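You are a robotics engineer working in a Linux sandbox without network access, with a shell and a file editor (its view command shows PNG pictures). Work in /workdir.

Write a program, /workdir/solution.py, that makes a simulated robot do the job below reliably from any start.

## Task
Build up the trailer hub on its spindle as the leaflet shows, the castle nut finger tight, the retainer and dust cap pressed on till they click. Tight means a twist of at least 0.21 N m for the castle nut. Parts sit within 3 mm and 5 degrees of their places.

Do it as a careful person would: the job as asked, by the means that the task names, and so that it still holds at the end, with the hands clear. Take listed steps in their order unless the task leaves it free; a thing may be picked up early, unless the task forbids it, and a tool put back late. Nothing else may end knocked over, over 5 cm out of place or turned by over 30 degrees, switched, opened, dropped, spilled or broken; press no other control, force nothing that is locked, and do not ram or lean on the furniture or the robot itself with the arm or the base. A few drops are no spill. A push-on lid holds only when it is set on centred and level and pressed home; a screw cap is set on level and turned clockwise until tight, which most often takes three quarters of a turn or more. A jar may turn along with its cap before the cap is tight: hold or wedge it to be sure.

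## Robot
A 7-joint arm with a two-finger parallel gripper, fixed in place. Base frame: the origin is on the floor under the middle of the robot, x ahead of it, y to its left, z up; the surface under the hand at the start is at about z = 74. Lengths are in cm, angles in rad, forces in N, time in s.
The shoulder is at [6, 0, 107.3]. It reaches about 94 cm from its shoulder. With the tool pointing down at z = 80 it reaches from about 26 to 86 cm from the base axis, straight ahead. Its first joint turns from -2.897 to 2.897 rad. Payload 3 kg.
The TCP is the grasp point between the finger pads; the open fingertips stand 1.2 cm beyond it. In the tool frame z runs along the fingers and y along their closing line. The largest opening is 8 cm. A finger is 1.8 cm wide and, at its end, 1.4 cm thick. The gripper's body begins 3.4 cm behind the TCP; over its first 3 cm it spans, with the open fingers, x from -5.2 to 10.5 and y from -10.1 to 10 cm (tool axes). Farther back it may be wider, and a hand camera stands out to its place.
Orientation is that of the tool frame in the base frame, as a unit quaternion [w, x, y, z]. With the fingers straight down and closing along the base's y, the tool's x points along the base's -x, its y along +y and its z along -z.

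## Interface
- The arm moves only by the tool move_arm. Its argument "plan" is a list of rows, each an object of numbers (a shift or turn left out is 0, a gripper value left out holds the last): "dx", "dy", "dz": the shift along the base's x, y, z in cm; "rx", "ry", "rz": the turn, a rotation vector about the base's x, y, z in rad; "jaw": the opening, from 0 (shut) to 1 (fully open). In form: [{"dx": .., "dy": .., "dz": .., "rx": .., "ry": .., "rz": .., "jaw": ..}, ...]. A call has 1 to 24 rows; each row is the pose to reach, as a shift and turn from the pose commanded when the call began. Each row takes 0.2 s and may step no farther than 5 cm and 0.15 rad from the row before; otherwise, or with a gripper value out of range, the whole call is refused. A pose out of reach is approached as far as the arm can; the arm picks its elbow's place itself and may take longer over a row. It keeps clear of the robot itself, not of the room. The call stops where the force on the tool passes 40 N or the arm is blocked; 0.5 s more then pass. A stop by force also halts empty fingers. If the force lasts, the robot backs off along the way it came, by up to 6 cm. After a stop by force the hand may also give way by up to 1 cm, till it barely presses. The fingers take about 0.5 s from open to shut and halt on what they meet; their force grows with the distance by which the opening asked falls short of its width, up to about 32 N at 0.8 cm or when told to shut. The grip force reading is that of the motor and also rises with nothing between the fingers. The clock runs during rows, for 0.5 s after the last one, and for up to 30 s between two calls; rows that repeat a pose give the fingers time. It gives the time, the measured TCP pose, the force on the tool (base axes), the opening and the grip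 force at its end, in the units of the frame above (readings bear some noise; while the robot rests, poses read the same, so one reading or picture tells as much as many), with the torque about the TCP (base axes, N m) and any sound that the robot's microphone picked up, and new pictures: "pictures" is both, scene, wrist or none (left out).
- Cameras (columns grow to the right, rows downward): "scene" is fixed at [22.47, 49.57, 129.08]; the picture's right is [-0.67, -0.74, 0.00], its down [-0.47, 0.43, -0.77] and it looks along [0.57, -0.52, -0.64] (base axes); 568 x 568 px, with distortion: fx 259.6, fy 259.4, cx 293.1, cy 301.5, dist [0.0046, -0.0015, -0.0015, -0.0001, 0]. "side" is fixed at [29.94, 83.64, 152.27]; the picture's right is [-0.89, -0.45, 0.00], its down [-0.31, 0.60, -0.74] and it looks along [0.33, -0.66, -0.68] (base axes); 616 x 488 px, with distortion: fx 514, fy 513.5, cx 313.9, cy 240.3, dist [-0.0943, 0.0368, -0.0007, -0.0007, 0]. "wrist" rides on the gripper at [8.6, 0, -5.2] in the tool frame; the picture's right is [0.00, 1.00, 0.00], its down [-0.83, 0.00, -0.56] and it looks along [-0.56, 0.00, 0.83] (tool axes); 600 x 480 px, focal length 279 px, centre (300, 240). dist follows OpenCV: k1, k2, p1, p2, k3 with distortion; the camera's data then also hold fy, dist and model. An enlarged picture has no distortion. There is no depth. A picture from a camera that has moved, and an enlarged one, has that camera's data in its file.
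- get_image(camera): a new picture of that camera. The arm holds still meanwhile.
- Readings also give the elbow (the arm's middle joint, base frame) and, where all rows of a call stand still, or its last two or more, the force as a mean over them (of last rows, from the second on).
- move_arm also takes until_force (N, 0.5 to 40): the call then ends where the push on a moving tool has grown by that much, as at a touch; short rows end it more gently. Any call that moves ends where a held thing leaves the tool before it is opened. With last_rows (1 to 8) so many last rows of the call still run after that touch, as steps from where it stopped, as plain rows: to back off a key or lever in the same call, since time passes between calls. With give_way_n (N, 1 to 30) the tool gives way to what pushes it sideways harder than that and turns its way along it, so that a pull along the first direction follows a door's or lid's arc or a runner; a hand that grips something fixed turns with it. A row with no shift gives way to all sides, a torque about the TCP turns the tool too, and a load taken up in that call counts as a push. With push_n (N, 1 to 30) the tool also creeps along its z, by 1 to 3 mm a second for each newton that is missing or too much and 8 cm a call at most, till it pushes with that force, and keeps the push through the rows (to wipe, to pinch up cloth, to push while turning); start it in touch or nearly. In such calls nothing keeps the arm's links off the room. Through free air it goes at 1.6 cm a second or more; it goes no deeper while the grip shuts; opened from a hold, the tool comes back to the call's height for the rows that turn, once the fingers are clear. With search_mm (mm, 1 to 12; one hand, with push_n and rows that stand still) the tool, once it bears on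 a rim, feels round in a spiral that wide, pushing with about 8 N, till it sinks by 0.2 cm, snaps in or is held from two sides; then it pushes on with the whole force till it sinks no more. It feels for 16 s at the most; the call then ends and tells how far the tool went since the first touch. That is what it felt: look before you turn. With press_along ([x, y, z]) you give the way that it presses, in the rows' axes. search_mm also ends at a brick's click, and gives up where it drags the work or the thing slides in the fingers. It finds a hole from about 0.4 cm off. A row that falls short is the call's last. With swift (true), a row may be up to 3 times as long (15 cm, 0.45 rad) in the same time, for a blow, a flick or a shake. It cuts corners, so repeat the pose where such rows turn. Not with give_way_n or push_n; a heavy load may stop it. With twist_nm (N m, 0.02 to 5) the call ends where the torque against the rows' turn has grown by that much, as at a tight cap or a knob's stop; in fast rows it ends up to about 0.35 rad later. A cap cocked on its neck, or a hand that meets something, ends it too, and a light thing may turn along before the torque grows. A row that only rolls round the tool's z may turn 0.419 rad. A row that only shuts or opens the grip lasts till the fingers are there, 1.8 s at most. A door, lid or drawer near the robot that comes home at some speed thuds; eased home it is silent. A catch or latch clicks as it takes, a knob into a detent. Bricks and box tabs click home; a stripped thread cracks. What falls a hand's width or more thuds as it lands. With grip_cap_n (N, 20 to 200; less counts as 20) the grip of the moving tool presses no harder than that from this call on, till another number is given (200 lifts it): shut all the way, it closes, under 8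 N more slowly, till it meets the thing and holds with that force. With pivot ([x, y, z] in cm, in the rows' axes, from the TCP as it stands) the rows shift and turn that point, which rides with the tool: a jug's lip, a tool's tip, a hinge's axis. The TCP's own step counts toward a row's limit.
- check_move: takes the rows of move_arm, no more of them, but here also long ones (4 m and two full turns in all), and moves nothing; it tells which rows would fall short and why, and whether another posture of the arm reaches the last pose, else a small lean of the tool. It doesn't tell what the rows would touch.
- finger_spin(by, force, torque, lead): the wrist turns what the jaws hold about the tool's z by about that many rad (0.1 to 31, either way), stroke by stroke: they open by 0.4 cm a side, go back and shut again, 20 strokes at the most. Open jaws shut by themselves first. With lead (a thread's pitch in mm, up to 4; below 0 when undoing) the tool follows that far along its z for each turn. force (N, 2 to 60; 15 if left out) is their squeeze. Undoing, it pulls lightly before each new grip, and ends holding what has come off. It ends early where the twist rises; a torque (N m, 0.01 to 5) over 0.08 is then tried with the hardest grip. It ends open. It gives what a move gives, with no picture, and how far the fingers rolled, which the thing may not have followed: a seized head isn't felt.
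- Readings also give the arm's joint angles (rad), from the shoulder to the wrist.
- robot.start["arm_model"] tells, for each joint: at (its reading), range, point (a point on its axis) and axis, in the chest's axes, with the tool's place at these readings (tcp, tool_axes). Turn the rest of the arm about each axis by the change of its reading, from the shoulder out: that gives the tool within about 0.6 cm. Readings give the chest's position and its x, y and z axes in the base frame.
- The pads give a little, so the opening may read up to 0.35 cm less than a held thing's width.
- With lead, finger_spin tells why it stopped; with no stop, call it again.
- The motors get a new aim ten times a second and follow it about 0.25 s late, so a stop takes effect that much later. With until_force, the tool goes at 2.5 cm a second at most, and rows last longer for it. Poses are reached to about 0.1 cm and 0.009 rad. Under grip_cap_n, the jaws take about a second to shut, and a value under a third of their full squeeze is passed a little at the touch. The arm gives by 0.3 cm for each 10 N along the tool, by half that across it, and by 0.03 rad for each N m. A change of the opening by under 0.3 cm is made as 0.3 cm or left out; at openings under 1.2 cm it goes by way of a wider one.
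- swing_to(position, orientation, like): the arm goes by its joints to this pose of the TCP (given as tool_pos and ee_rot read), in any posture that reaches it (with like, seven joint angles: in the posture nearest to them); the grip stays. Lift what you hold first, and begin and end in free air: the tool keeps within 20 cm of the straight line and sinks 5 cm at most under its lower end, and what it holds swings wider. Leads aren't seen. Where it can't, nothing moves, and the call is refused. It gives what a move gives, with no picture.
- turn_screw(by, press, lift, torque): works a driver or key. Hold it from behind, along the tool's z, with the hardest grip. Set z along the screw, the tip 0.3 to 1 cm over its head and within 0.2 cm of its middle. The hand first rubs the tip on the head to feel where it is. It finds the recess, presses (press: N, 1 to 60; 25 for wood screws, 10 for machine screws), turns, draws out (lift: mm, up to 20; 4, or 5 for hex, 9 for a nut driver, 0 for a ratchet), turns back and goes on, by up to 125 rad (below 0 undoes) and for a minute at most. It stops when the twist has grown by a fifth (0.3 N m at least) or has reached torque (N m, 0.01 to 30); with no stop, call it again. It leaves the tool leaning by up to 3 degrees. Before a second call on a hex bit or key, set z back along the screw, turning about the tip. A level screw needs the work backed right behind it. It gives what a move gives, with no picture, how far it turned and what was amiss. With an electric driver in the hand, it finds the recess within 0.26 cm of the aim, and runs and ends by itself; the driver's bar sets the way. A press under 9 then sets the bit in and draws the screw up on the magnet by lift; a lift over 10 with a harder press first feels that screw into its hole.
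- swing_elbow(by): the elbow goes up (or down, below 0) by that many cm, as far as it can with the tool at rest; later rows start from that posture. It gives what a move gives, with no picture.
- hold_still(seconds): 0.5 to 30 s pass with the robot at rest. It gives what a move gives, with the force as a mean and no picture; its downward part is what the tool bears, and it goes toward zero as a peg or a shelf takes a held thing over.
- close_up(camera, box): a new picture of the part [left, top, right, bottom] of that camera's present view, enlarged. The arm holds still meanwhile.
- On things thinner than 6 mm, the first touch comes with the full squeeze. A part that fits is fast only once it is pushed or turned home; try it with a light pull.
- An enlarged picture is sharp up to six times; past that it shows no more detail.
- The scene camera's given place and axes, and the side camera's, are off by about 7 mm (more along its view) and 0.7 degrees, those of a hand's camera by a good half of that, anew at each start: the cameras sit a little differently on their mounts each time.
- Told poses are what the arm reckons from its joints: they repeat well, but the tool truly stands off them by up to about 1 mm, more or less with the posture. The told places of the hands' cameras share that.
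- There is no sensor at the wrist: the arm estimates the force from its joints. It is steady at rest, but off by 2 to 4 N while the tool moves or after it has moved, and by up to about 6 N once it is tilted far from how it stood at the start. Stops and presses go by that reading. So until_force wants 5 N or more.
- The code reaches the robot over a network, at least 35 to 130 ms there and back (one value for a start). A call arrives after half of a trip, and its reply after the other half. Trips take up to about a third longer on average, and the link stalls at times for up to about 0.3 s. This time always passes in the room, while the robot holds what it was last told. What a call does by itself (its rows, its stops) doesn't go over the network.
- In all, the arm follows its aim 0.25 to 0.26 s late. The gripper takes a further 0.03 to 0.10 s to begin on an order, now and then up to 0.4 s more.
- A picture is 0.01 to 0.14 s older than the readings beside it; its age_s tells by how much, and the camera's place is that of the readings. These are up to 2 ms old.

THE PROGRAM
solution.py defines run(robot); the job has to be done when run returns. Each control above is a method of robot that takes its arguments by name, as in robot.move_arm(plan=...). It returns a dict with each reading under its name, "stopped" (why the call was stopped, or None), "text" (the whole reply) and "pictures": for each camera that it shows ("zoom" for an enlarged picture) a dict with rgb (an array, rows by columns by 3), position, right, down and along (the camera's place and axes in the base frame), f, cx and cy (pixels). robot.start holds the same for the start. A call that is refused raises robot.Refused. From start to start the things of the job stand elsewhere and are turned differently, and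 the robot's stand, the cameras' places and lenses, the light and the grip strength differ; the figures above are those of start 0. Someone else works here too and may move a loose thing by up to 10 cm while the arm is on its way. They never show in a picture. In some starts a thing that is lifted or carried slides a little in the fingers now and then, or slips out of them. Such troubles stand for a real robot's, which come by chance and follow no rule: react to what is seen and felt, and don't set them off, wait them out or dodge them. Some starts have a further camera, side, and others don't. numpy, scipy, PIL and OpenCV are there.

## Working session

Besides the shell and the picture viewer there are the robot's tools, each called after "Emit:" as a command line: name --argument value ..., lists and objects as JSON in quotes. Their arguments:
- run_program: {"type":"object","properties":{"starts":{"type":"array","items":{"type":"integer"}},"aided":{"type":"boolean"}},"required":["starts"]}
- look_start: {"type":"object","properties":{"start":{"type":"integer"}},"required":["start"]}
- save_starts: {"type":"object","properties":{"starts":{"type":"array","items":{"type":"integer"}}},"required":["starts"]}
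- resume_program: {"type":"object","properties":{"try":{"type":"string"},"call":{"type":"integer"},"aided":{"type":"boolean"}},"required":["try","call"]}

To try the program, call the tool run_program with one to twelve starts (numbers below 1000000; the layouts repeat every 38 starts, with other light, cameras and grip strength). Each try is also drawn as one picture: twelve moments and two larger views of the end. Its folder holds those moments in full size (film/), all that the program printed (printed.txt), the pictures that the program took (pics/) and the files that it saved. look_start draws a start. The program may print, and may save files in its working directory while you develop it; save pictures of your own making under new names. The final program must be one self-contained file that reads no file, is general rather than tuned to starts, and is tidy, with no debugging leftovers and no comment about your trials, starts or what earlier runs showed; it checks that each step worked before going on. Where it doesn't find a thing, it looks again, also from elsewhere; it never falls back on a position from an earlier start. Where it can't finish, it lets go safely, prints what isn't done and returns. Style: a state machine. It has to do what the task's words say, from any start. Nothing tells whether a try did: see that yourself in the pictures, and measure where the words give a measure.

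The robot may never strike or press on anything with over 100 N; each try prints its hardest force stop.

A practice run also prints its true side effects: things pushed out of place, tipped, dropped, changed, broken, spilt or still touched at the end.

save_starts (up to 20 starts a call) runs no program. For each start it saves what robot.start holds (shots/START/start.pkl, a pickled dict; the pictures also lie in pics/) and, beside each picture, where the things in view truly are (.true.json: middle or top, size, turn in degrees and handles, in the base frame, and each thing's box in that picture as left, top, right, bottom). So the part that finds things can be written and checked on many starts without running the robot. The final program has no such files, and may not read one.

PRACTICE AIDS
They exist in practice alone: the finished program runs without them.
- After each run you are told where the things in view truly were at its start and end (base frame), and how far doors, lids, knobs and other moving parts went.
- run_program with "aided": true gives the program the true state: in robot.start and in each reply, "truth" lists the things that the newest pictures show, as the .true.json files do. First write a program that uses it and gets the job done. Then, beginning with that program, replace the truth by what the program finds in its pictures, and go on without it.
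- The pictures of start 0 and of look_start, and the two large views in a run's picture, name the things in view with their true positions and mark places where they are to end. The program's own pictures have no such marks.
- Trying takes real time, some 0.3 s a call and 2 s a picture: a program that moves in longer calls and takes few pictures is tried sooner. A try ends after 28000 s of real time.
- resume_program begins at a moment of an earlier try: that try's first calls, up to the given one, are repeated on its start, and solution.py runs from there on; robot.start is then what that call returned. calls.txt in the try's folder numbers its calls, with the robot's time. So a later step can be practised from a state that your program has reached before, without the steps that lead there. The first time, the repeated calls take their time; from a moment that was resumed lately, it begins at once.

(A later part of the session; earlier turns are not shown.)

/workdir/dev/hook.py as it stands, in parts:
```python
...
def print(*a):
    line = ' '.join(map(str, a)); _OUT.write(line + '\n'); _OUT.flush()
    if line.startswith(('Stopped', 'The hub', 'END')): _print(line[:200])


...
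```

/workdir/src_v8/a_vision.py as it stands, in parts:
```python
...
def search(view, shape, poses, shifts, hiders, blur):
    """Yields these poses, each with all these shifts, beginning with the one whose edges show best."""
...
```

```bash
cd /workdir; python - <<'E'
import glob,re,collections,numpy as np
msgs=collections.Counter(); Z=[]; 
for f in sorted(glob.glob('runs/*/dev.txt')):
    n=int(f.split('/')[1].split('_')[0])
    if n<85: continue
    z0=None; k=0
    for line in open(f):
        m=re.match(r"\[\d+\] t=\S+ screw castle nut p \[\s*\S+\s+\S+\s+([\d.]+)\s*\] op \S+ held \[\s*\S+\s+\S+\s+([\d.]+)",line)
        if m: z0,h=float(m[1]),float(m[2]); k=0
        m=re.search(r"finger_spin \{'by': (-?\d+).*? p \[\S+, \S+, ([\d.]+)\].*op (\S+) \{(.*)",line)
        if m:
            k+=1; msg=re.sub(r"'fingers roll.*",'',m[4])[:50]; msgs[(m[1],msg)]+=1
            if m[1]=='31' and msg: Z.append((z0,h,float(m[2]),k,'torque' in m[4] or 'twist' in m[4],f))
for k,v in msgs.most_common(): print(v,k)
a=np.array([z[:4] for z in Z],float)
print(len(a)); print('start z',np.percentile(a[:,0],[0,5,50,95,100])); print('held',np.percentile(a[:,1],[0,5,50,95,100])); print('end z',np.percentile(a[:,2],[0,5,25,50,75,95,100])); print('travel',np.percentile(a[:,0]-a[:,2],[0,5,50,95,100]))
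for z in Z:
    if not z[4]: print(z)
E
grep -n "^NUT = \|^HUB = " -A8 src/a_vision.py | head -40
```

```text
151 ('31', '')
140 ('31', "'the twist at the wrist rose to the torque asked f")
6 ('-31', "'the grip shut on nothing', ")
4 ('-31', '')
1 ('31', "'the force on the tool passed its limit at 40 N (t")
1 ('-31', "'the twist at the wrist rose to the torque asked f")
1 ('-31', "'the force on the tool passed its limit at 40 N (t")
1 ('-31', "'it has come off its thread and is still held', ")
141
start z [88.48 88.5  88.57 88.84 89.13]
held [1.71 1.75 1.81 1.9  2.36]
end z [87.62 87.65 87.76 87.86 87.98 88.25 88.81]
travel [0.02 0.48 0.74 0.91 1.15]
(88.56, 1.84, 87.63, 2, False, 'runs/122_start106/dev.txt')
```

```bash
cd /workdir; wc -l src/*; cat src/d_job.py
```

```text
  502 src/a_vision.py
  225 src/b_arm.py
  281 src/c_plan.py
  638 src/d_job.py
 1646 total


# ---------------------------------------------------------------- the job

SPINDLE_TOP = BENCH + SPINDLE.height
HUB_RIM = BENCH + WHEEL_HUB.seat + HUB.height
CLEAR_HEIGHT = SPINDLE_TOP + 6.0         # with the TCP this high the hand passes over everything
SURVEY_HEIGHT = BENCH + 36.0
HOME, OVERHEAD = (-24, 0), (-2, 0)       # viewpoints lie so far ahead of and to the left of the spindle
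VIEWPOINTS = [HOME, OVERHEAD, (-12, 22), (-12, -22), (-36, 18), (-36, -18)]
NUT_TORQUE, NUT_PITCH = 0.35, 1.5
TRIES_PER_PART = 20


class GiveUp(Exception):
    """The job can't be finished."""


def best_sighting(sightings):
    """The (part, pose) that the picture confirms best."""
    return max(sightings, key=lambda sighting: sighting[1].match)


class Job:
    """The state machine. Each state is a method that does one step, checks it and names the next state."""

    def __init__(self, robot):
        self.robot, self.arm = robot, Arm(robot)
        self.eye = Eye(self.arm)
        self.spindle = self.leaflet = self.chart = self.posture = None
        self.todo = list(PARTS)
        self.wanted = self.part = PARTS[0]     # the part that is due, and the one that is dealt with now
        self.places = {}                 # where the loose parts lie
        self.unconfirmed = []            # places where a part seemed to lie, but didn't show from close by
        self.lost = set()                # parts that have had to be hunted for
        self.tries = dict.fromkeys(PARTS, 0)
        self.failed = []                 # poses of the tool that came to nothing
        self.grasp = None
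        self.held = None                 # the part's pose in the tool frame
        self.secured = False             # the part has been screwed tight or pressed home

    def run(self):
        state = self.find_spindle
        try:
            while state:
                try:
                    state = state()
                except (Interrupted, self.robot.Refused) as mishap:
                    self.count_try(mishap)
                    state = self.recover
        except Exception as reason:      # whatever ends the job, the hand lets go safely
            self.stop(reason)

    # ---- what is known about the bench

    @property
    def fitted(self):
        return [part for part in PARTS if part not in self.todo]

    @property
    def missing(self):
        """The parts to look for. One that has been sought in vain can wait till it is due."""
        return [part for part in self.todo
                if part not in self.places and (self.tries[part] < 3 or part is self.todo[0])]

    @property
    def holding(self):
        return bool(self.held) and not self.arm.lost_hold and self.arm.opening > self.part.width / 2

    @property
    def hub(self):
        """The hub's pose, loose or fitted, or None."""
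        return self.seat_of(WHEEL_HUB) if WHEEL_HUB in self.fitted else self.places.get(WHEEL_HUB)

    @property
    def floor(self):
        """The lowest that the TCP can go over the spindle."""
        return HUB_RIM + TIP + 0.1 if WHEEL_HUB in self.fitted else SPINDLE_TOP - 3.0

    @property
    def carrying_height(self):
        return max(CLEAR_HEIGHT - 1, SPINDLE_TOP + 3.0 + self.held.foot[2])

    def work_axes(self, roll=0.0):
        return tool_axes(bearing(self.spindle.foot) + roll)

    def seat_of(self, part):
        return Pose(self.spindle.foot + part.seat * UP)

    def hiders(self):
        """What stands on the plate and may hide an edge."""
        return [(SPINDLE.inside, self.spindle)] + [(part.shape.inside, self.seat_of(part)) for part in self.fitted]

    def supports(self, part, point):
        """The heights of what the part may lie on near that point."""
        heights = [BENCH, BENCH + REST_HEIGHT] if part.shape is WASHER else [BENCH]
        if level_distance(point, self.spindle.foot) < 9:
            heights.append(BENCH + PLATE_HEIGHT)
        if part is not WHEEL_HUB and self.hub and level_distance(point, self.hub.foot) < 7:
            heights.append(self.hub.foot[2] + FLANGE_HEIGHT)
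        return heights

    def surroundings(self, without=(), fitted=()):
        """What is in the hand's way, without some loose parts, and with some more parts on the spindle."""
        middle = self.spindle.foot[:2]
        columns = [(*middle, 1.25, SPINDLE_TOP - 1.5), (*middle, 0.95, SPINDLE_TOP), (*middle, 3.5, BENCH + 3.8)]
        columns += [(*corner[:2], 1.6, BENCH + PLATE_HEIGHT)
                    for corner in self.spindle.place(box_points((-3.6, 3.6), (-5.6, 5.6), (0, 0), 3.6))]
        for part in PARTS:
            if part in self.fitted or part in fitted:
                columns += part.columns(self.seat_of(part))
            if part in self.places and part not in without:
                columns += part.columns(self.places[part])
        return Surroundings(columns, self.leaflet, self.failed)

    def grasp_of(self, part, without=(), fitted=()):
        """The cheapest way to get at the loose part."""
        place, surroundings = self.places[part], self.surroundings((part, *without), fitted)
        if part is WHEEL_HUB and place.tilt > 1.0:
            return plan_tipping(HUB, place, surroundings) if place.lying else plan_toppling(place, surroundings)
        options = [plan_grasp(part, place, surroundings)]
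        if options[0].cost > 2 * TWISTING_COST:
            options += [plan_grasp(part, place, surroundings, twist=twist) for twist in WRIST_TWISTS]
        if place.lying:
            options.append(plan_tipping(part.shape, place, surroundings))
        return min(options, key=lambda grasp: grasp.cost)

    # ---- looking

    def sight_spindle(self):
        """A view of the spindle, its pose there, and the points of it that show, with their pixels; or None."""
        for reach, step in ((0.8, 0.08), (3.0, 0.15)):
            view = self.eye.close(SPINDLE, self.spindle, reach + 0.5)
            right, down, along = view.camera()[1].T
            shifts = lattice((right, reach, step), (down, reach, step), (along, reach, 2.5 * step))
            pose = locate(view, SPINDLE, [self.spindle], shifts, freedom(0.5, 0.5, 0.5, 0.015, 0.015, 0.03), blur=2.5)
            if pose.match > GOOD_MATCH:
                points = view.visible(SPINDLE, pose)[0]
                return view, pose, points, view.project(pose.place(points))
        return None

    def fit_near(self, view, part, poses, reach):
        """The loose part's pose, within that level distance of one of these poses, which are alike in tilt."""
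        slack = 0.05 * (np.sin(poses[0].tilt) > 0.01)
        ways = freedom(0.3, 0.3, 0.08 + 2 * slack, slack, slack, 0.1 if part.shape.period else slack)
        shifts = level_grid(reach, max(0.1, reach / 25))
        return locate(view, part.shape, poses, shifts, ways, self.hiders(), blur=2.5, starts=2)

    def fit_resting(self, view, part, point, reach, tilts):
        """The loose part's pose, if its bulk shows near that point and it rests at one of these tilts."""
        shape, sight, fits = part.shape, view.camera()[0] - point, []
        for support, tilt in product(self.supports(part, point), tilts):
            poses = poses_at_tilt(shape, at_height(point, support + shape.depth(tilt)), tilt)
            for pose in poses:
                offset = pose.place(shape.bulk) - point
                pose.foot += sight * offset[2] / sight[2] - offset
            fits.append(self.fit_near(view, part, poses, reach))
        pose = best_of(fits)
        if on_rest(part, pose):
            pose.axes = turn(rail_yaw(view, pose) * UP)
        return pose

    def sight_loose(self, parts, guess, reach, fallen=True):
        """Which of these parts lies near the guess, and how: (part, pose). It may have fallen over."""
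        shape = parts[0].shape
        view, point = self.eye.close(shape, guess, reach + (3.5 if shape is WASHER else 1.0)), guess.place(shape.bulk)
        best = best_sighting([(part, self.fit_resting(view, part, point, reach, [0.0])) for part in parts])
        reach += 2.0 if shape is HUB else 0.5
        for kind, least_hint in enumerate((0.0, 0.25) if fallen else ()):
            if least_hint <= best[1].match < SURE_MATCH:
                other = best_sighting([(part, self.fit_resting(view, part, point, reach, part.shape.tilts[kind]))
                                       for part in parts])
                best = other if other[1].match > best[1].match + 0.1 else best
        return best

    def believes(self, part, pose):
        """Whether the sighting is good enough. Where one has misled before, it has to be better."""
        among_edges = any(level_distance(pose.foot, other.foot) < 11 for other in (self.spindle, self.hub) if other)
        if among_edges and self.eye.sees_edge_on(pose):
            return False
        return pose.match > GOOD_MATCH + 0.07 * sum(part.lies_alike(pose, other) for other in self.unconfirmed)

    def update_places(self, chart):
        """Checks the places of the loose parts against a wide picture, and looks closer at what is new.
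        Gives the places that have the colours of a missing part, but didn't show its shape."""
        def taken(foot):
            return any(level_distance(foot, self.places[part].foot) < part.shape.radius + 1 for part in seen)

        ahead, aside, _ = np.moveaxis(self.leaflet.local(chart.grid), -1, 0)
        room = np.minimum(np.maximum(-ahead, np.abs(aside) - LEAFLET_REACH),
                          level_distance(chart.grid, self.spindle.foot) - 2.6)
        candidates = {look: chart.places(look, room) for look in LOOKS if look in [p.look for p in self.todo]}
        seen = {part for part in self.todo if part in self.places
                and any(level_distance(foot, self.places[part].foot) < 1.2 for _, foot in candidates[part.look])}
        for fallen, look in product((False, True), candidates):
            for score, foot in candidates[look]:
                unseen = [part for part in self.todo if part.look == look and part not in seen]
                if not unseen or (fallen or score < 0.5) and all(part in self.places for part in unseen):
                    break
                if taken(foot):
                    continue
                guess = Pose(foot + UP * (REST_HEIGHT if look == "washer" else 0))
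                part, pose = self.sight_loose(unseen, guess, 2.0 if look == "hub" else 1.2, fallen)
                if part in self.places and level_distance(pose.foot, self.places[part].foot) > 3:
                    for twin in set(unseen) - set(self.places):    # the bearings differ only by which end is up
                        part, pose = twin, pose.overturned(part.shape)
                if self.believes(part, pose):
                    self.places[part] = pose
                    seen.add(part)
        return [foot for part in self.missing for score, foot in candidates[part.look]
                if score > 0.4 and not taken(foot)]

    def look_from(self, viewpoint):
        self.go_to_viewpoint(viewpoint)
        chart = BenchMap(self.eye.wide())
        if viewpoint == HOME:
            self.chart = chart
        return self.update_places(chart)

    def visit_hiding_places(self, part):
        """Goes to the plate, the hub and the leaflet's foot in turn, and yields the spots to look at there."""
        rings = [(self.spindle.foot, (5, 9))] + ([(self.hub.foot + FLANGE_HEIGHT * UP, (5,))] if self.hub else [])
        for (centre, radii), roll in product(rings, (0.0, 2.6)) if part is not WHEEL_HUB else ():
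            self.arm.travel(at_height(centre, CLEAR_HEIGHT + 6), tool_axes(bearing(centre) + roll), CLEAR_HEIGHT)
            yield [centre + radius * heading(angle) for radius in radii
                   for angle in np.linspace(0, 2 * np.pi, radius + 4, endpoint=False)]
        self.go_to_viewpoint(OVERHEAD)
        radius = part.shape.radius
        yield self.leaflet.place(lattice((ACROSS, LEAFLET_REACH + 2, max(radius, 3))) + 0.6 * radius * ALONG)

    def sight_held(self):
        """Measures how the part sits in the fingers. Tells whether it shows there."""
        part, hand = self.part, self.arm.pose
        squash = np.diag([1, min((self.arm.opening + 0.06) / part.width, 1) if part.squash else 1, 1])
        along, across, out = hand.axes.T
        guess = Pose(hand.place(self.held.foot * [1, 0, 1]), hand.axes @ squash @ self.held.axes)
        view = self.eye.close(part.shape, guess, 1.0)
        poses = [guess.moved(part.shape, np.r_[0.9 * out, swing * across]) for swing in span(0.48, 0.08)]
        shifts = lattice((along, 0.9, 0.07), (across, 0.1, 0.1), (out, 1.5, 0.07))
        ways = freedom(0.2, 0.05, 0.1, 0.02, 0.03, 0.05 * bool(part.shape.period), hand.axes)
        pose = locate(view, part.shape, poses, shifts, ways, self.hiders(), starts=6)
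        if pose.match > GOOD_MATCH:
            self.held = Pose(hand.local(pose.foot), np.linalg.inv(hand.axes @ squash) @ pose.axes)
        return pose.match > GOOD_MATCH

    def fit_seated(self, part):
        """The part's pose if it is level on the spindle, at or a little over its seat."""
        shape, seat = part.shape, self.seat_of(part)
        shifts = lattice((ALONG, 0.1, 0.05), (ACROSS, 0.1, 0.05), (UP, 1.1, 0.08)) + 0.8 * UP
        ways = freedom(0.03, 0.03, 0.2, 0.02, 0.02, 0.05 * bool(shape.period))
        poses = poses_at_tilt(shape, seat.middle(shape), 0.0)
        return locate(self.eye.close(shape, seat, 1.0), shape, poses, shifts, ways, self.hiders())

    def fit_hanging(self, part, tilts=(0.0, 0.2, 0.4, 0.6), reach=1.0, lowest=1.0):
        """The part's pose if it hangs anywhere on the spindle at one of these tilts."""
        shape, seat = part.shape, self.seat_of(part)
        lifts = np.arange(lowest, max(SPINDLE.height - part.seat, 0.5) + 1.5, 2.0)
        view = self.eye.close(shape, Pose(seat.foot + lifts.mean() * UP), 0.5 + reach + 0.6 * lifts.mean())
        poses = [pose for lift, tilt in product(lifts, tilts)
                 for pose in poses_at_tilt(shape, seat.middle(shape) + lift * UP, tilt)]
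        shifts = lattice((ALONG, reach, 0.125), (ACROSS, reach, 0.125), (UP, 1.0, 0.2))
        return locate(view, shape, poses, shifts, freedom(0.2, 0.2, 0.2, 0.07, 0.07, 0.1), self.hiders(), 3.0, starts=6)

    def sight_fitted(self, part):
        """The part's pose on the spindle, or None. What isn't plain to see has to show from two sides."""
        doubtful = []
        for roll in (0.0, 1.3, -1.3):
            self.arm.travel(at_height(self.spindle.foot, CLEAR_HEIGHT + 1), self.work_axes(roll), CLEAR_HEIGHT)
            seated = self.fit_seated(part)
            if seated.match > SURE_MATCH:
                return seated
            hanging = self.fit_hanging(part)
            pose = hanging if hanging.match > seated.match + 0.1 else seated
            if pose.match < GOOD_MATCH and part in self.lost and WHEEL_HUB in self.fitted:
< truncated lines 281-337 >
...14, 0]
                self.look_from(tuple(0.75 * facing + 0.25 * np.array(viewpoint)))
            if not self.missing:
                return self.choose
        return self.hunt

    def hunt(self):
        """Looks for a missing part where its colours don't give it away."""
        part = self.part = self.missing[0]
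        self.count_try()
        self.lost.add(part)
        if self.sight_fitted(part):
            return self.inspect
        for spots in self.visit_hiding_places(part):
            poses = [self.sight_loose([part], Pose(spot), 1.8)[1] for spot in spots]
            poses = [pose for pose in poses if self.believes(part, pose)]
            if poses:
                self.places[part] = best_of(poses)
                break
        if self.todo[0] not in self.places:
            raise GiveUp(f"the {self.todo[0].name} wasn't found")
        return self.choose

    def choose(self):
        """Picks the next part. Before it come a part that the hub would shut in, and one that is in the way."""
        def shut_in(part):
            return self.grasp_of(part, movable, [WHEEL_HUB]).cost > self.grasp_of(part, movable).cost + 2

        def room_left_by(part):
            alone = Surroundings(part.columns(self.places[part]), self.leaflet, [])
            return alone.room(hand.foot[None], hand.axes[None], self.wanted.opening, free.twist)

        movable = [part for part in self.todo if part in self.places and self.tries[part] < 4]
        hub_fallen = bool(self.hub) and self.hub.tilt > 1.0
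        self.wanted = WHEEL_HUB if hub_fallen else self.todo[0]
        if self.wanted is WHEEL_HUB and not hub_fallen:
            self.wanted = next((part for part in movable if part is not WHEEL_HUB and shut_in(part)), WHEEL_HUB)
        self.part, free = self.wanted, self.grasp_of(self.wanted, movable)
        if free.cost < min(self.grasp_of(self.wanted).cost - 4, NO_WAY):
            hand = free.tool_pose(self.wanted, self.places[self.wanted])
            self.part = min((part for part in movable if part is not self.wanted), key=room_left_by)
        return self.approach

    def approach(self):
        """Hovers over the part and looks again, since it may have been moved."""
        part = self.part
        self.count_try()
        self.arm.jaws(part.opening)
        for _ in range(4):
            place, self.grasp = self.places[part], self.grasp_of(part)
            if self.grasp.cost >= NO_WAY:
                raise GiveUp(f"the {part.name} is out of reach")
            self.failed.append(self.grasp.tool_pose(part, place))
            self.arm.hover(self.failed[-1], self.grasp.twist, CLEAR_HEIGHT)
            pose = self.places[part] = self.sight_loose([part], place, 1.5)[1]
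            if pose.match < GOOD_MATCH:
                self.unconfirmed.append(place)
                break
            self.failed.pop()
            if part.lies_alike(pose, place):
                return self.tip_up if self.grasp.stroke else self.grip
        del self.places[part]
        return self.survey

    def tip_up(self):
        """Pushes a part that has fallen over, so that it tips toward its foot."""
        arm, start = self.arm, self.grasp.tool_pose(self.part, self.places.pop(self.part))
        self.failed.append(start)
        arm.jaws(0)
        if not arm.lower(start.foot, start.axes, step=0.5):
            raise Interrupted("the fingers met something")
        arm.follow([np.r_[start.foot + shift, arm.aim[3:]] for shift in self.grasp.stroke], until_force=25)
        arm.rise(CLEAR_HEIGHT)
        self.let_go()
        return self.survey

    def grip(self):
        """Measures the part once more from close by, and takes it."""
        part, place = self.part, self.places[self.part]
        self.failed.append(self.grasp.tool_pose(part, place))
        if not self.arm.lower(self.failed[-1].foot + 1.5 * UP, self.grasp.axes, step=0.5):
            raise Interrupted("the hand met something")
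        place = self.fit_near(self.eye.close(part.shape, place, 1.3), part, [place], 0.6)
        del self.places[part]
        if place.match < GOOD_MATCH:
            raise Interrupted("the part isn't there")
        self.close_on(place)
        self.failed.pop()
        self.arm.go(self.arm.position + 2 * UP, step=1.0)
        return self.carry if part is self.todo[0] and self.grasp.direct else self.set_down

    def set_down(self):
        """Stands the part on a free spot as upright as the hand can, to grip it from straight above."""
        arm = self.arm
        surroundings = self.surroundings(fitted=[WHEEL_HUB])
        if self.wanted in self.places:   # the way to the part that is due has to stay free
            surroundings.columns.append((*self.places[self.wanted].foot[:2], 11.0, BENCH - 5))
        pose = plan_set_down(self.part, self.held, arm.pose, self.chart, surroundings)
        if not pose:
            raise GiveUp(f"there is no room to put down the {self.part.name}")
        self.failed.append(pose)
        arm.travel(pose.foot + 3 * UP, pose.axes, self.carrying_height)
        self.failed.pop()
        arm.lower(pose.foot - 0.7 * UP, pose.axes, slack=1.3)
        axis = arm.axes @ self.held.axis
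        if axis[2] < 0.3 and self.part.shape is not WIDE_END_UP:
            # It would fall back from its edge. Dragged over its rim, it swings on in the fingers.
            arm.move(arm.position - 1.8 * unit(axis * [1, 1, 0]), axes_of(arm.aim[3:] * [0.8, 0.8, 1]), step=0.1,
                     push_n=18, press_along=[0, 0, -1])
        self.let_go()
        arm.go(arm.position - 3 * arm.axes[:, 2], step=1.0)
        return self.survey

    def carry(self):
        """Brings the part over the spindle and measures how it sits in the fingers."""
        for roll, lift in ((0.0, 0), (1.2, 0), (-1.0, 6)):
            height = self.carrying_height + lift
            self.arm.travel(at_height(self.spindle.foot, height), self.work_axes(roll), height)
            if abs(self.arm.joints[2] - self.posture[2]) > 1.0:
                self.go_to_viewpoint(HOME)
                self.arm.travel(at_height(self.spindle.foot, height), self.work_axes(roll), height + 5)
            if not self.holding:
                break
            if self.sight_held():
                return self.put_on if self.held.axis[2] < -np.cos(0.35 + self.part.slant) else self.set_down
        return self.recover

    def put_on(self):
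        """Lowers the part over the spindle as far as the hand can follow, or till it bears.
        A ring that catches on an edge tips in the fingers: it is levelled and tried nearer to that edge."""
        arm, part, middle = self.arm, self.part, self.spindle.foot
        top = max([SPINDLE_TOP] + [self.seat_of(other).foot[2] + other.shape.height for other in self.fitted])
        arm.go(*self.tool_pose_for(at_height(middle, top + 0.8)), step=1.0, settle=1)
        for force in (6, 7, 8, 10, 12, 15):
            position, axes = self.tool_pose_for(at_height(middle, BENCH + part.touch))
            arm.feel_down(at_height(position, max(position[2] - 0.5, self.floor)), axes, force)
            if not self.holding:
                return self.recover
            if arm.position[2] < max(position[2], self.floor) + 0.25:
                return {"slip": self.release, "screw": self.screw, "press": self.press}[part.fitting]
            if not self.sight_held():
                break
            foot, lean = arm.pose.place(self.held.foot), (arm.axes @ self.held.axis) * [1, 1, 0]
            middle = foot - 0.03 * unit(lean) * (0.03 < np.linalg.norm(lean) < 0.2)
            arm.go(*self.tool_pose_for(middle + 0.8 * UP), step=0.5, settle=1)
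        self.count_try()
        return self.carry

    def release(self):
        self.let_go()
        return self.inspect

    def screw(self):
        for _ in range(4):
            stopped = self.arm.spin(1, NUT_TORQUE, NUT_PITCH)
            if stopped:
                self.secured = "torque asked" in stopped
                break
        self.let_go()
        return self.inspect

    def press(self):
        """Presses the held part on, harder and harder till it clicks."""
        for force in (10, 20, 30, 30):
            if not self.arm.heard_click:
                self.arm.push(force)
        self.secured = self.arm.heard_click
        self.arm.push(1)
        return self.release

    def press_top(self):
        """Presses the part home with the shut fingertips, which can press harder than a grip."""
        top = self.seat_of(self.part).place((self.part.shape.height + TIP) * UP)
        self.arm.jaws(0)
        self.arm.travel(top + 1.5 * UP, self.work_axes(), CLEAR_HEIGHT)
        self.arm.feel_down(top - 2.0 * UP, force=38, step=0.15)
        self.secured = True
        self.arm.move(top + 5.0 * UP)
        self.let_go()
        return self.inspect

    def inspect(self):
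        """Checks that the part is in its place."""
        part = self.part
        pose = self.sight_fitted(part)
        if "pop" in self.arm.sounds:
            self.secured, self.arm.sounds = False, ""
            if not pose and part is DUST_CAP:    # it may have taken the retainer with it
                self.part = NUT_RETAINER
                self.todo.insert(0, NUT_RETAINER)
                return self.inspect
        if not pose:
            return self.survey
        gap, level = pose.foot[2] - self.seat_of(part).foot[2], pose.tilt < 0.07
        sunk = pose.middle(part.shape)[2] + part.shape.depth(np.pi - pose.tilt) < self.floor - TIP + 0.3
        if part is self.todo[0]:
            if level and gap < 0.22 and (self.secured or part.fitting == "slip") or sunk:
                self.places.pop(part, None)
                self.todo.remove(part)   # a ring that has sunk out of the fingers' reach is seated by the next part
                return self.survey if self.todo else self.finish
            if level and gap < 0.7 and part.fitting == "press" and not self.secured:
                return self.press_top
        self.count_try()
        self.grasp = plan_grasp(part, pose, self.surroundings(), self.floor)
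        self.places[part] = pose
        return self.take_off

    def take_off(self):
        """Takes back the part that sits wrongly on the spindle."""
        arm, part, place = self.arm, self.part, self.places.pop(self.part)
        if self.grasp.cost >= NO_WAY:
            raise GiveUp(f"the {part.name} sits wrongly and can't be gripped")
        self.failed.append(self.grasp.tool_pose(part, place))
        arm.jaws(part.opening)
        arm.travel(self.failed[-1].foot + 3 * UP, self.grasp.axes, CLEAR_HEIGHT)
        self.close_on(place)
        self.failed.pop()
        if part.fitting == "screw" and place.foot[2] < SPINDLE_TOP - 0.2:
            for _ in range(4):
                arm.spin(-1, 3 * NUT_TORQUE, NUT_PITCH)
                if arm.opening < part.width + 0.5:
                    break
            arm.jaws(0)
        arm.go(arm.position + 2 * UP, step=0.5)
        return self.carry if part is self.todo[0] and self.grasp.direct else self.set_down

    def recover(self):
        """After a mishap: puts down what is still held, or else looks where the part has got to."""
        where = self.arm.position
        if not self.holding:
            self.let_go()
        if self.arm.stuck:
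            self.arm.unwind(CLEAR_HEIGHT)
        if self.holding:
            return self.set_down
        self.arm.rise(CLEAR_HEIGHT)
        if not self.leaflet:
            return self.find_spindle
        return self.inspect if level_distance(where, self.spindle.foot) < 6 else self.survey

    def finish(self):
        self.arm.move(at_height(self.arm.position, SURVEY_HEIGHT))
        print("The hub is built up.")

    # ---- helpers of the states

    def count_try(self, mishap=None):
        self.tries[self.part] += 1
        if self.tries[self.part] > TRIES_PER_PART:
            raise GiveUp(mishap or f"the {self.part.name} couldn't be fitted")

    def close_on(self, place):
        """Lowers the open fingers round the part and shuts them on it. If they don't get all the way down,
        they may still take its top, or at least shove it off what it leans on."""
        part, arm, goal = self.part, self.arm, self.grasp.tool_pose(self.part, place)
        arm.go(goal.foot + 1.5 * UP, goal.axes, step=1.0)
        if not arm.lower(goal.foot, goal.axes, step=0.1):
            arm.go(arm.position + 0.15 * UP)
            self.grasp.direct = False
        arm.jaws(part.width - part.squash if part.squash else 0)
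        if abs(arm.opening - part.width + part.squash) > 0.6:
            raise Interrupted("the fingers missed the part")
        middle = arm.pose.local(place.middle(part.shape)) * [1, 0, 1]
        self.held = pose_about(part.shape, middle, arm.axes.T @ place.axes)
        arm.sounds, arm.lost_hold, self.secured = "", False, False

    def tool_pose_for(self, foot):
        """The tool's position and axes with the held part level and its foot at that point."""
        axes = turn(-lean_of(self.work_axes() @ self.held.axis)) @ self.work_axes()
        return foot - axes @ self.held.foot, axes

    def let_go(self):
        """Opens the fingers. A pad that clings to the part drags the hand aside, and is twisted off."""
        arm, hand = self.arm, self.arm.pose
        if self.holding:
            arm.jaws(self.part.width + 1.0)
            for roll in (0.3, -0.3, 0.6):
                if level_distance(arm.position, hand.foot) > 0.25:
                    arm.move(hand.foot, turn(roll * UP) @ hand.axes)
        arm.jaws(self.part.width + 2.3)
        self.held = None

    def go_to_viewpoint(self, viewpoint):
        """The tool truly stands a little off its told pose, differently in each posture of the arm.
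        So at home the arm goes back to the posture that it had after the calibration."""
        out = (self.spindle.place(np.r_[viewpoint, 0]) - SHOULDER) * [1, 1, 0]
        position = at_height(SHOULDER + unit(out) * np.clip(np.linalg.norm(out), 30, 72), SURVEY_HEIGHT)
        self.arm.travel(position, tool_axes(self.spindle.yaw), CLEAR_HEIGHT + 4 * self.holding)
        if self.posture is None:
            self.posture = self.arm.joints
        elif viewpoint == HOME and abs(self.arm.joints[2] - self.posture[2]) > 0.2:
            self.arm.swing(self.arm.pose, self.posture)

    def stop(self, reason):
        """Puts down what is held, takes the hand away and tells what isn't done."""
        with suppress(Exception):
            if self.holding:
                self.set_down()
        with suppress(Interrupted, self.robot.Refused):
            if self.holding:
                self.arm.feel_down(at_height(self.arm.position, BENCH))
            self.let_go()
            self.arm.rise(CLEAR_HEIGHT)
        print(f"Stopped: {reason}. Not fitted: {', '.join(part.name for part in self.todo)}.")


def run(robot):
    Job(robot).run()
```

```bash
cd /workdir; cat src/b_arm.py; cat dev/ed.py; cat dev/build.py; cat dev/o_t.py
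```

```text
# ---------------------------------------------------------------- arm and camera

ROLL_MIDDLE, ROLL_REACH = 0.78, 2.65     # the yaws that the wrist allows, counted from the arm's bearing
TIP = 1.2                                # the fingertips stand this far beyond the TCP


class Interrupted(Exception):
    """A move through free air didn't get to its end."""


def bearing(point):
    return np.arctan2(point[..., 1], point[..., 0] - SHOULDER[0])


def tool_axes(yaw, tilt=0.0):
    """The fingers point down; a tilt above 0 lowers the camera's side of the hand."""
    return turn(yaw * UP) @ turn(-tilt * ACROSS) @ DOWN


def attitude(position, axes):
    """The tool's lean about x and y and its yaw, the yaw counted the way the wrist gets there."""
    lean = lean_of(-axes[:, 2])
    across = turn(-lean) @ axes[:, 1]
    middle = bearing(position) + ROLL_MIDDLE
    return lean + UP * (middle + wrap(np.arctan2(-across[0], across[1]) - middle))


def axes_of(attitude):
    return turn(attitude * [1, 1, 0]) @ tool_axes(attitude[2])


def wrist_of(positions, axes, twist=0.0):
    """For each pose of the tool, the wrist's middle and the axis that it bends about.
    A twist takes the wrist that far round the tool's z, from the side that faces the shoulder."""
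    along = axes[:, :, 2]
    knuckle = positions - 20.7 * along
    hinge = unit(np.cross(knuckle - SHOULDER, along))
    hinge = np.cos(twist) * hinge + np.sin(twist) * np.cross(along, hinge)
    return knuckle - 8.8 * np.cross(along, hinge), hinge


class Arm:
    """Moves the tool to poses in the base frame and keeps the newest readings."""

    def __init__(self, robot):
        self.robot = robot
        self.sounds, self.lost_hold, self.stuck, self.twisted = "", False, False, False
        self.read(robot.start)
        self.first_pose, self.first_joints = self.pose, self.joints

    def read(self, reply, aim=None):
        """Takes in a reply. aim is the commanded position and attitude, if the call ran as planned.
        Rows count from the commanded pose, so that is followed here, evened out against the readings."""
        self.position, self.opening = np.array(reply["tool_pos"], float), reply["opening"]
        self.axes = Rotation.from_quat(np.roll(reply["ee_rot"], -1)).as_matrix()
        self.joints = np.array(reply["joint angles"], float)
        self.sounds += str(reply.get("heard") or "")
        self.lost_hold |= "left the tool" in (reply["stopped"] or "")
        reached = np.r_[self.position, attitude(self.position, self.axes)]
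        if aim is None or reply["stopped"] or np.abs(reached - aim).max() > 0.35:
            self.aim, self.readings = reached, 1
        else:
            self.readings = min(self.readings + 1, 5)
            self.aim = aim + (reached - aim) / self.readings
        return reply

    @property
    def pose(self):
        return Pose(self.position, self.axes)

    @property
    def heard_click(self):
        return "snap" in self.sounds or "click" in self.sounds

    def jaws(self, opening):
        """Sets the opening. A stop by force halts the fingers, so then it is asked for once more."""
        plan = [{"jaw": float(np.clip(opening / 8, 0, 1))}]
        for _ in range(2):
            if not self.read(self.robot.move_arm(plan=plan), self.aim)["stopped"]:
                break

    def push(self, force):
        """Presses straight down, giving way to the sides."""
        self.read(self.robot.move_arm(plan=[{}] * 8, push_n=force, press_along=[0, 0, -1], give_way_n=3))

    def spin(self, way, torque, lead):
        """Screws what is held on (way 1) or off (way -1) by some turns. Tells what stopped it, or None."""
        return self.read(self.robot.finger_spin(by=31 * way, force=15, torque=torque, lead=lead * way))["stopped"]

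    def posture_for(self, pose, twist):
        """The joint angles, near the present ones, that put the tool at the pose with the wrist twisted that far."""
        model, wrist = self.robot.start["arm_model"], wrist_of(pose.foot[None], pose.axes[None], twist)[0][0]

        def misfit(joints):
            links = [Pose(SHOULDER * UP)]
            for point, axis, angle in zip(np.array(model["point"]), np.array(model["axis"]), joints - model["at"]):
                axes = links[-1].axes @ turn(angle * axis)
                links.append(Pose(links[-1].place(point) - axes @ point, axes))
            return np.r_[links[7].place(np.array(model["tcp"])) - pose.foot,
                         20 * (links[7].axes @ np.transpose(model["tool_axes"]) - pose.axes).ravel(),
                         links[5].place(np.array(model["point"][5])) - wrist]

        low, high = np.transpose(model["range"])
        return least_squares(misfit, np.clip(self.joints, low, high), bounds=(low, high)).x

    def swing(self, pose, joints):
        """Swings the arm to the pose, in the posture nearest to these joint angles, if there is a way."""
        orientation = np.roll(Rotation.from_matrix(pose.axes).as_quat(), 1)
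        with suppress(self.robot.Refused):
            self.read(self.robot.swing_to(position=pose.foot.tolist(), orientation=orientation.tolist(),
                                          like=joints.tolist()))

    def follow(self, aims, **options):
        """Runs through these positions and attitudes in one call. Tells what stopped it, or None."""
        plan = []
        for aim in aims:
            rotation = Rotation.from_matrix(axes_of(aim[3:]) @ axes_of(self.aim[3:]).T).as_rotvec()
            row = np.r_[aim[:3] - self.aim[:3], rotation]
            plan.append(dict(zip(("dx", "dy", "dz", "rx", "ry", "rz"), map(float, row))))
        return self.read(self.robot.move_arm(plan=plan, **options), aims[-1])["stopped"]

    def move(self, position, axes=None, step=4.5, settle=0, **options):
        """Goes straight to the pose. Tells what stopped it on the way, or None."""
        goal = np.r_[position, attitude(position, axes_of(self.aim[3:]) if axes is None else axes)]
        for _ in range(12):
            way = goal - self.aim
            count = int(max(np.linalg.norm(way[:3]) / step, (np.linalg.norm(way[3:5]) + abs(way[5])) / 0.14)) + 1
            aims = [self.aim + way * k / count for k in range(1, count + 1)]
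            if count <= 20:
                return self.follow(aims + [goal] * settle, **options)
            stopped = self.follow(aims[:20], **options)
            if stopped:
                return stopped
        return "the arm doesn't get on"

    def go(self, position, axes=None, **options):
        stopped = self.move(position, axes, **options)
        self.stuck = not stopped and np.linalg.norm(self.position - position) > 1.0
        if stopped or self.stuck:
            raise Interrupted(stopped or "the pose is out of reach")

    def unwind(self, height):
        """Frees the arm from a posture in which it can't go on: up, level, and back to how it began."""
        self.move(at_height(self.position, max(self.position[2], height)), step=3.0)
        self.move(self.position, tool_axes(self.aim[5]))
        self.move(at_height(self.position, height + 15))
        if self.position[2] > height + 4:
            self.swing(self.first_pose, self.first_joints)

    def rise(self, height):
        if self.position[2] < height - 0.5:
            self.go(at_height(self.aim, height), step=3.0)
        if self.twisted:                 # left so, the elbow would swing farther out as the arm folds
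            self.twisted = False
            with suppress(self.robot.Refused):
                self.read(self.robot.swing_elbow(by=30))

    def travel(self, position, axes, height):
        """Goes to the pose, crossing the bench no lower than that height."""
        self.rise(height)
        if position[2] < height - 0.5:
            self.go(at_height(position, height), axes)
        self.go(position, axes, settle=2)

    def hover(self, pose, twist, height):
        """Travels to a little above the pose. To twist the wrist, the arm comes down by its joints."""
        above = Pose(pose.foot + 7 * UP, pose.axes)
        self.travel(at_height(pose.foot, height) if twist else above.foot, pose.axes, height)
        if twist:
            self.swing(above, self.posture_for(pose, twist))
            self.twisted = True

    def feel_down(self, position, axes=None, force=6.0, step=0.25):
        """Goes down slowly till it touches something. Tells how far above the goal it ended."""
        self.move(position, axes, step, until_force=force)
        return self.position[2] - position[2]

    def lower(self, position, axes, slack=0.5, step=0.25):
        """Tells whether it got down to the pose. The force reading may jump in free air, so it tries twice."""
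        return any(self.feel_down(position, axes, force, step) < slack for force in (6, 12))


class Eye:
    """The hand camera."""

    def __init__(self, arm):
        self.arm, self.mount = arm, np.zeros(6)
        self.first = self.wide()

    def wide(self):
        return View(self.arm.robot.get_image(camera="wrist")["pictures"]["wrist"], self.mount)

    def close(self, shape, pose, margin):
        """An enlarged picture of the shape and that many cm round it."""
        points = self.arm.first_pose.place(self.arm.pose.local(pose.place(shape.above[0])))
        pixels, size = self.first.project(points), self.first.size
        extent = np.ptp(pixels, axis=0) + 2 * margin * self.first.scale(points.mean(0))
        box = np.round(size * np.clip((extent / size).max(), 1 / 6, 0.9) / 20) * 20
        box = np.round(size * box[0] / size[0])
        corner = np.clip(np.round((pixels.min(0) + pixels.max(0) - box) / 2), 0, size - box)
        reply = self.arm.robot.close_up(camera="wrist", box=[int(v) for v in (*corner, *(corner + box))])
        return View(reply["pictures"]["zoom"], self.mount)

    def sees_edge_on(self, pose):
        """Seen so, a ring's edges are straight, and any straight edges would pass for them."""
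        camera = self.arm.pose.place(self.arm.first_pose.local(self.first.camera()[0]))
        return abs(pose.axis @ unit(camera - pose.foot)) < 0.12

    def calibrate(self, sightings):
        """Sets the camera's mount so that all sightings, each (view, points, pixels), show one spindle,
        and gives that spindle."""
        def spindle_at(x):
            return Pose(at_height(x[6:8], BENCH), turn(x[8] * UP))

        def misfit(x):
            errors = [(view.project(spindle_at(x).place(points), x[:6]) - pixels).ravel() / np.sqrt(len(points))
                      for view, _, points, pixels in sightings]
            return np.concatenate([*errors, x[:3] / [0.35, 0.35, 0.75], x[3:6] / 0.005])

        last = sightings[-1][1]
        x = least_squares(misfit, np.r_[self.mount, last.foot[:2], last.yaw], x_scale="jac").x
        self.mount[:] = x[:6]
        return spindle_at(x)
A,B,C,D=('/workdir/src/%s.py'%n for n in ('a_vision','b_arm','c_plan','d_job'))
def sub(f,a,b):
    s=open(f).read(); assert s.count(a)==1,(f,s.count(a),a); open(f,'w').write(s.replace(a,b))
import sys,re
src=''.join(open(f'/workdir/src/{n}.py').read() for n in ('a_vision','b_arm','c_plan','d_job'))
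open('/workdir/dev/prog.py','w').write(src)
if 'final' not in sys.argv:
    st=src[src.index('# ---- states'):]
    if '# ---- helpers' in st: st=st[:st.index('# ---- helpers')]
    states=[n for n in re.findall(r'    def (\w+)\(self\):',st) if n!='let_go']
    src+='\nSTATES_FOR_HOOK='+repr(states)+open('/workdir/dev/hook.py').read()
    for a in sys.argv[1:]:
        src+='\n'+open(a).read()
open('/workdir/solution.py','w').write(src)
compile(src,'solution.py','exec'); print('built',len(src.splitlines()))
CPU_GUARD=5000
```

```bash
cd /workdir; sed -n 275,345p src/d_job.py; cat dev/summ.py; cat dev/resume.py; ls runs 2>/dev/null | tail -5; ls
```

```text
                pose = self.fit_hanging(part, np.arange(2, 17) * np.pi / 16, 1.8, 0.2)    # it may lie cocked on the hub
            if pose.match > GOOD_MATCH:
                if any(part.lies_alike(pose, other) for other in doubtful):
                    return pose
                doubtful.append(pose)
        return None

    # ---- states

    def find_spindle(self):
        for angle in (None, 0.4, -0.1, 0.9, -0.6, 1.4):
            if angle is not None:
                viewpoint = at_height(SHOULDER + 33 * heading(angle), SURVEY_HEIGHT)
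                self.arm.travel(viewpoint, tool_axes(angle), SURVEY_HEIGHT)
            for _, foot in BenchMap(self.eye.wide()).places("spindle"):
                view = self.eye.close(SPINDLE_AND_PLATE, Pose(foot), 4.0)
                poses = [Pose(foot, turn(yaw * UP)) for yaw in bearing(foot) + span(np.pi / 2, 0.05)]
                shifts = lattice((ALONG, 3.5, 0.2), (ACROSS, 3.5, 0.2), (UP, 1.0, 1.0))
                pose = locate(view, SPINDLE_AND_PLATE, poses, shifts, freedom(1, 1, 1, 0.007, 0.007, 0.1),
                              blur=2.5, reaches=(6, 4, 4))
                if pose.match > FAINT_MATCH:
                    self.spindle = Pose(at_height(pose.foot, BENCH), turn(pose.yaw * UP))
                    return self.calibrate
        raise GiveUp("the spindle wasn't found")

    def calibrate(self):
        """Looks at the spindle from several sides, to learn its place and the camera's."""
        facing, sightings = bearing(self.spindle.foot), []
        for back, above, roll in ((16, 17, 0), (0, 12, -1.5), (0, 8, 2.6), (0, 2, 1.5), (0, 2, -1.2), (0, 1, 0)):
            position = at_height(self.spindle.foot - back * heading(facing), SPINDLE_TOP + above)
            with suppress(Interrupted):
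                self.arm.travel(position, tool_axes(facing + roll), position[2])
                sighting = self.sight_spindle()
                if sighting:
                    sightings.append(sighting)
                    self.spindle = self.eye.calibrate(sightings)
        if len(sightings) < 4:
            raise Interrupted("the spindle couldn't be measured")
        return self.find_leaflet

    def find_leaflet(self):
        """The hand has to keep clear of the leaflet. Looks from further places as long as its corners are hidden."""
        sightings = []
        for viewpoint in VIEWPOINTS:
            self.go_to_viewpoint(viewpoint)
            sightings.append(BenchMap(self.eye.wide()).leaflet(self.spindle))
            if sightings[-1].match > SURE_MATCH:
                break
        self.leaflet = best_of(sightings)
        return self.survey

    def survey(self):
        """Looks over the bench, from further places as long as a part is missing."""
        for viewpoint in VIEWPOINTS:
            hints = self.look_from(viewpoint)
            if hints:                    # once more, from where the likeliest place shows well
                facing = self.spindle.local(hints[0])[:2] - [14, 0]
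                self.look_from(tuple(0.75 * facing + 0.25 * np.array(viewpoint)))
            if not self.missing:
                return self.choose
        return self.hunt

    def hunt(self):
        """Looks for a missing part where its colours don't give it away."""
        part = self.part = self.missing[0]
        self.count_try()
        self.lost.add(part)
        if self.sight_fitted(part):
            return self.inspect
        for spots in self.visit_hiding_places(part):
            poses = [self.sight_loose([part], Pose(spot), 1.8)[1] for spot in spots]
import sys,glob,re
for d in sorted(glob.glob('/workdir/runs/'+sys.argv[1]+'*'),key=lambda d:(d[:17],int(re.search(r'start(\d+)',d).group(1)))):
    try: T=open(d+'/dev.txt').read().splitlines()
    except OSError: continue
    ev=[];st='';n=0
    for l in T:
        m=re.match(r'\[(\w+)\] t=\S+ (\w+) ?(.*?) p \[',l)
        if m:
            n=m.group(1); st=m.group(2)+':'+''.join(w[:3] for w in m.group(3).split()[-2:])
            if m.group(2) not in('find_spindle','calibrate','survey','choose','approach','grip','carry','put_on','release','inspect','screw','press','finish'): ev.append(f'{n}{st}')
        elif '!!' in l: ev.append('!'+('LEFT' if 'left the tool' in l else '40N' if '40 N' in l else l.split('!! ')[1].replace('Interrupted ','')[:28]))
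        elif 'REFUSED' in l: ev.append('REFUSED')
        elif 'touch' in l and st.startswith('put_on:inn'): ev.append('c')
        elif 'push_n' in l and 'heard' in l: ev.append('snap'+re.search(r"'push_n': (\d+)",l).group(1))
        elif "'thud'" in l: ev.append('thud')
    print(d.split('/')[-1],' '.join(ev)[:int(sys.argv[2]) if len(sys.argv)>2 else 420],'|',T[-2][:40],T[-1][4:])
"""resume.py RUN CALL STATE [extra overrides]: dev build that restores the job's knowledge as at that call."""
import sys,pickle,subprocess,numpy as np
run,call,state=sys.argv[1],int(sys.argv[2]),sys.argv[3]
L=pickle.load(open(f'/workdir/runs/{run}/log.pkl','rb'))
off=sum(1 for _ in open(f'/workdir/runs/{run}/calls.txt'))-max(x['n'] for x in L); off=int(__import__('os').environ.get('OFF',0))
e=next((e for e in L if e['n']>=call-off),L[-1])
A=lambda x:'np.array(%r)'%np.asarray(x).tolist()
H=[f for x in L if x['n']<=e['n'] and (x['state'] or '').startswith('inspect wheel') for f in x['fits']]
HUBSEEN="pass"
src=f'''
def _restore(self):
    self.eye.mount[:]={A(e['mount'])}
    self.spindle=Pose({A(e['spindle'][0])},{A(e['spindle'][1])})
    self.leaflet=Pose({A(e['leaflet'][0])},{A(e['leaflet'][1])})
    self.todo=[PARTS[k] for k in {e['todo']}]; self.wanted=self.todo[0]; self.part=PARTS[{e['part']}]
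    self.places={{{', '.join(f'PARTS[{k}]:Pose({A(f)},{A(a)},0.8)' for k,(f,a) in e['places'].items())}}}
    self.posture=np.array({next(x for x in L if (x['state'] or '').startswith('survey'))['joints']['joint angles']})
    {HUBSEEN}
    _LAST['job']=self
    return self.{state}
Job.find_spindle=_restore
'''
open('/tmp/o_resume.py','w').write(src)
subprocess.run(['python','/workdir/dev/build.py','/tmp/o_resume.py',*sys.argv[4:]])
120_start106
121_start106
122_start106
122_start333
122_start383
dev
fallback_v2.py
final_v1.py
final_v2.py
pics
runs
shots
solution.py
src
src_v1
src_v2
src_v3
src_v4
src_v5
src_v6
src_v7
src_v8
start0
```

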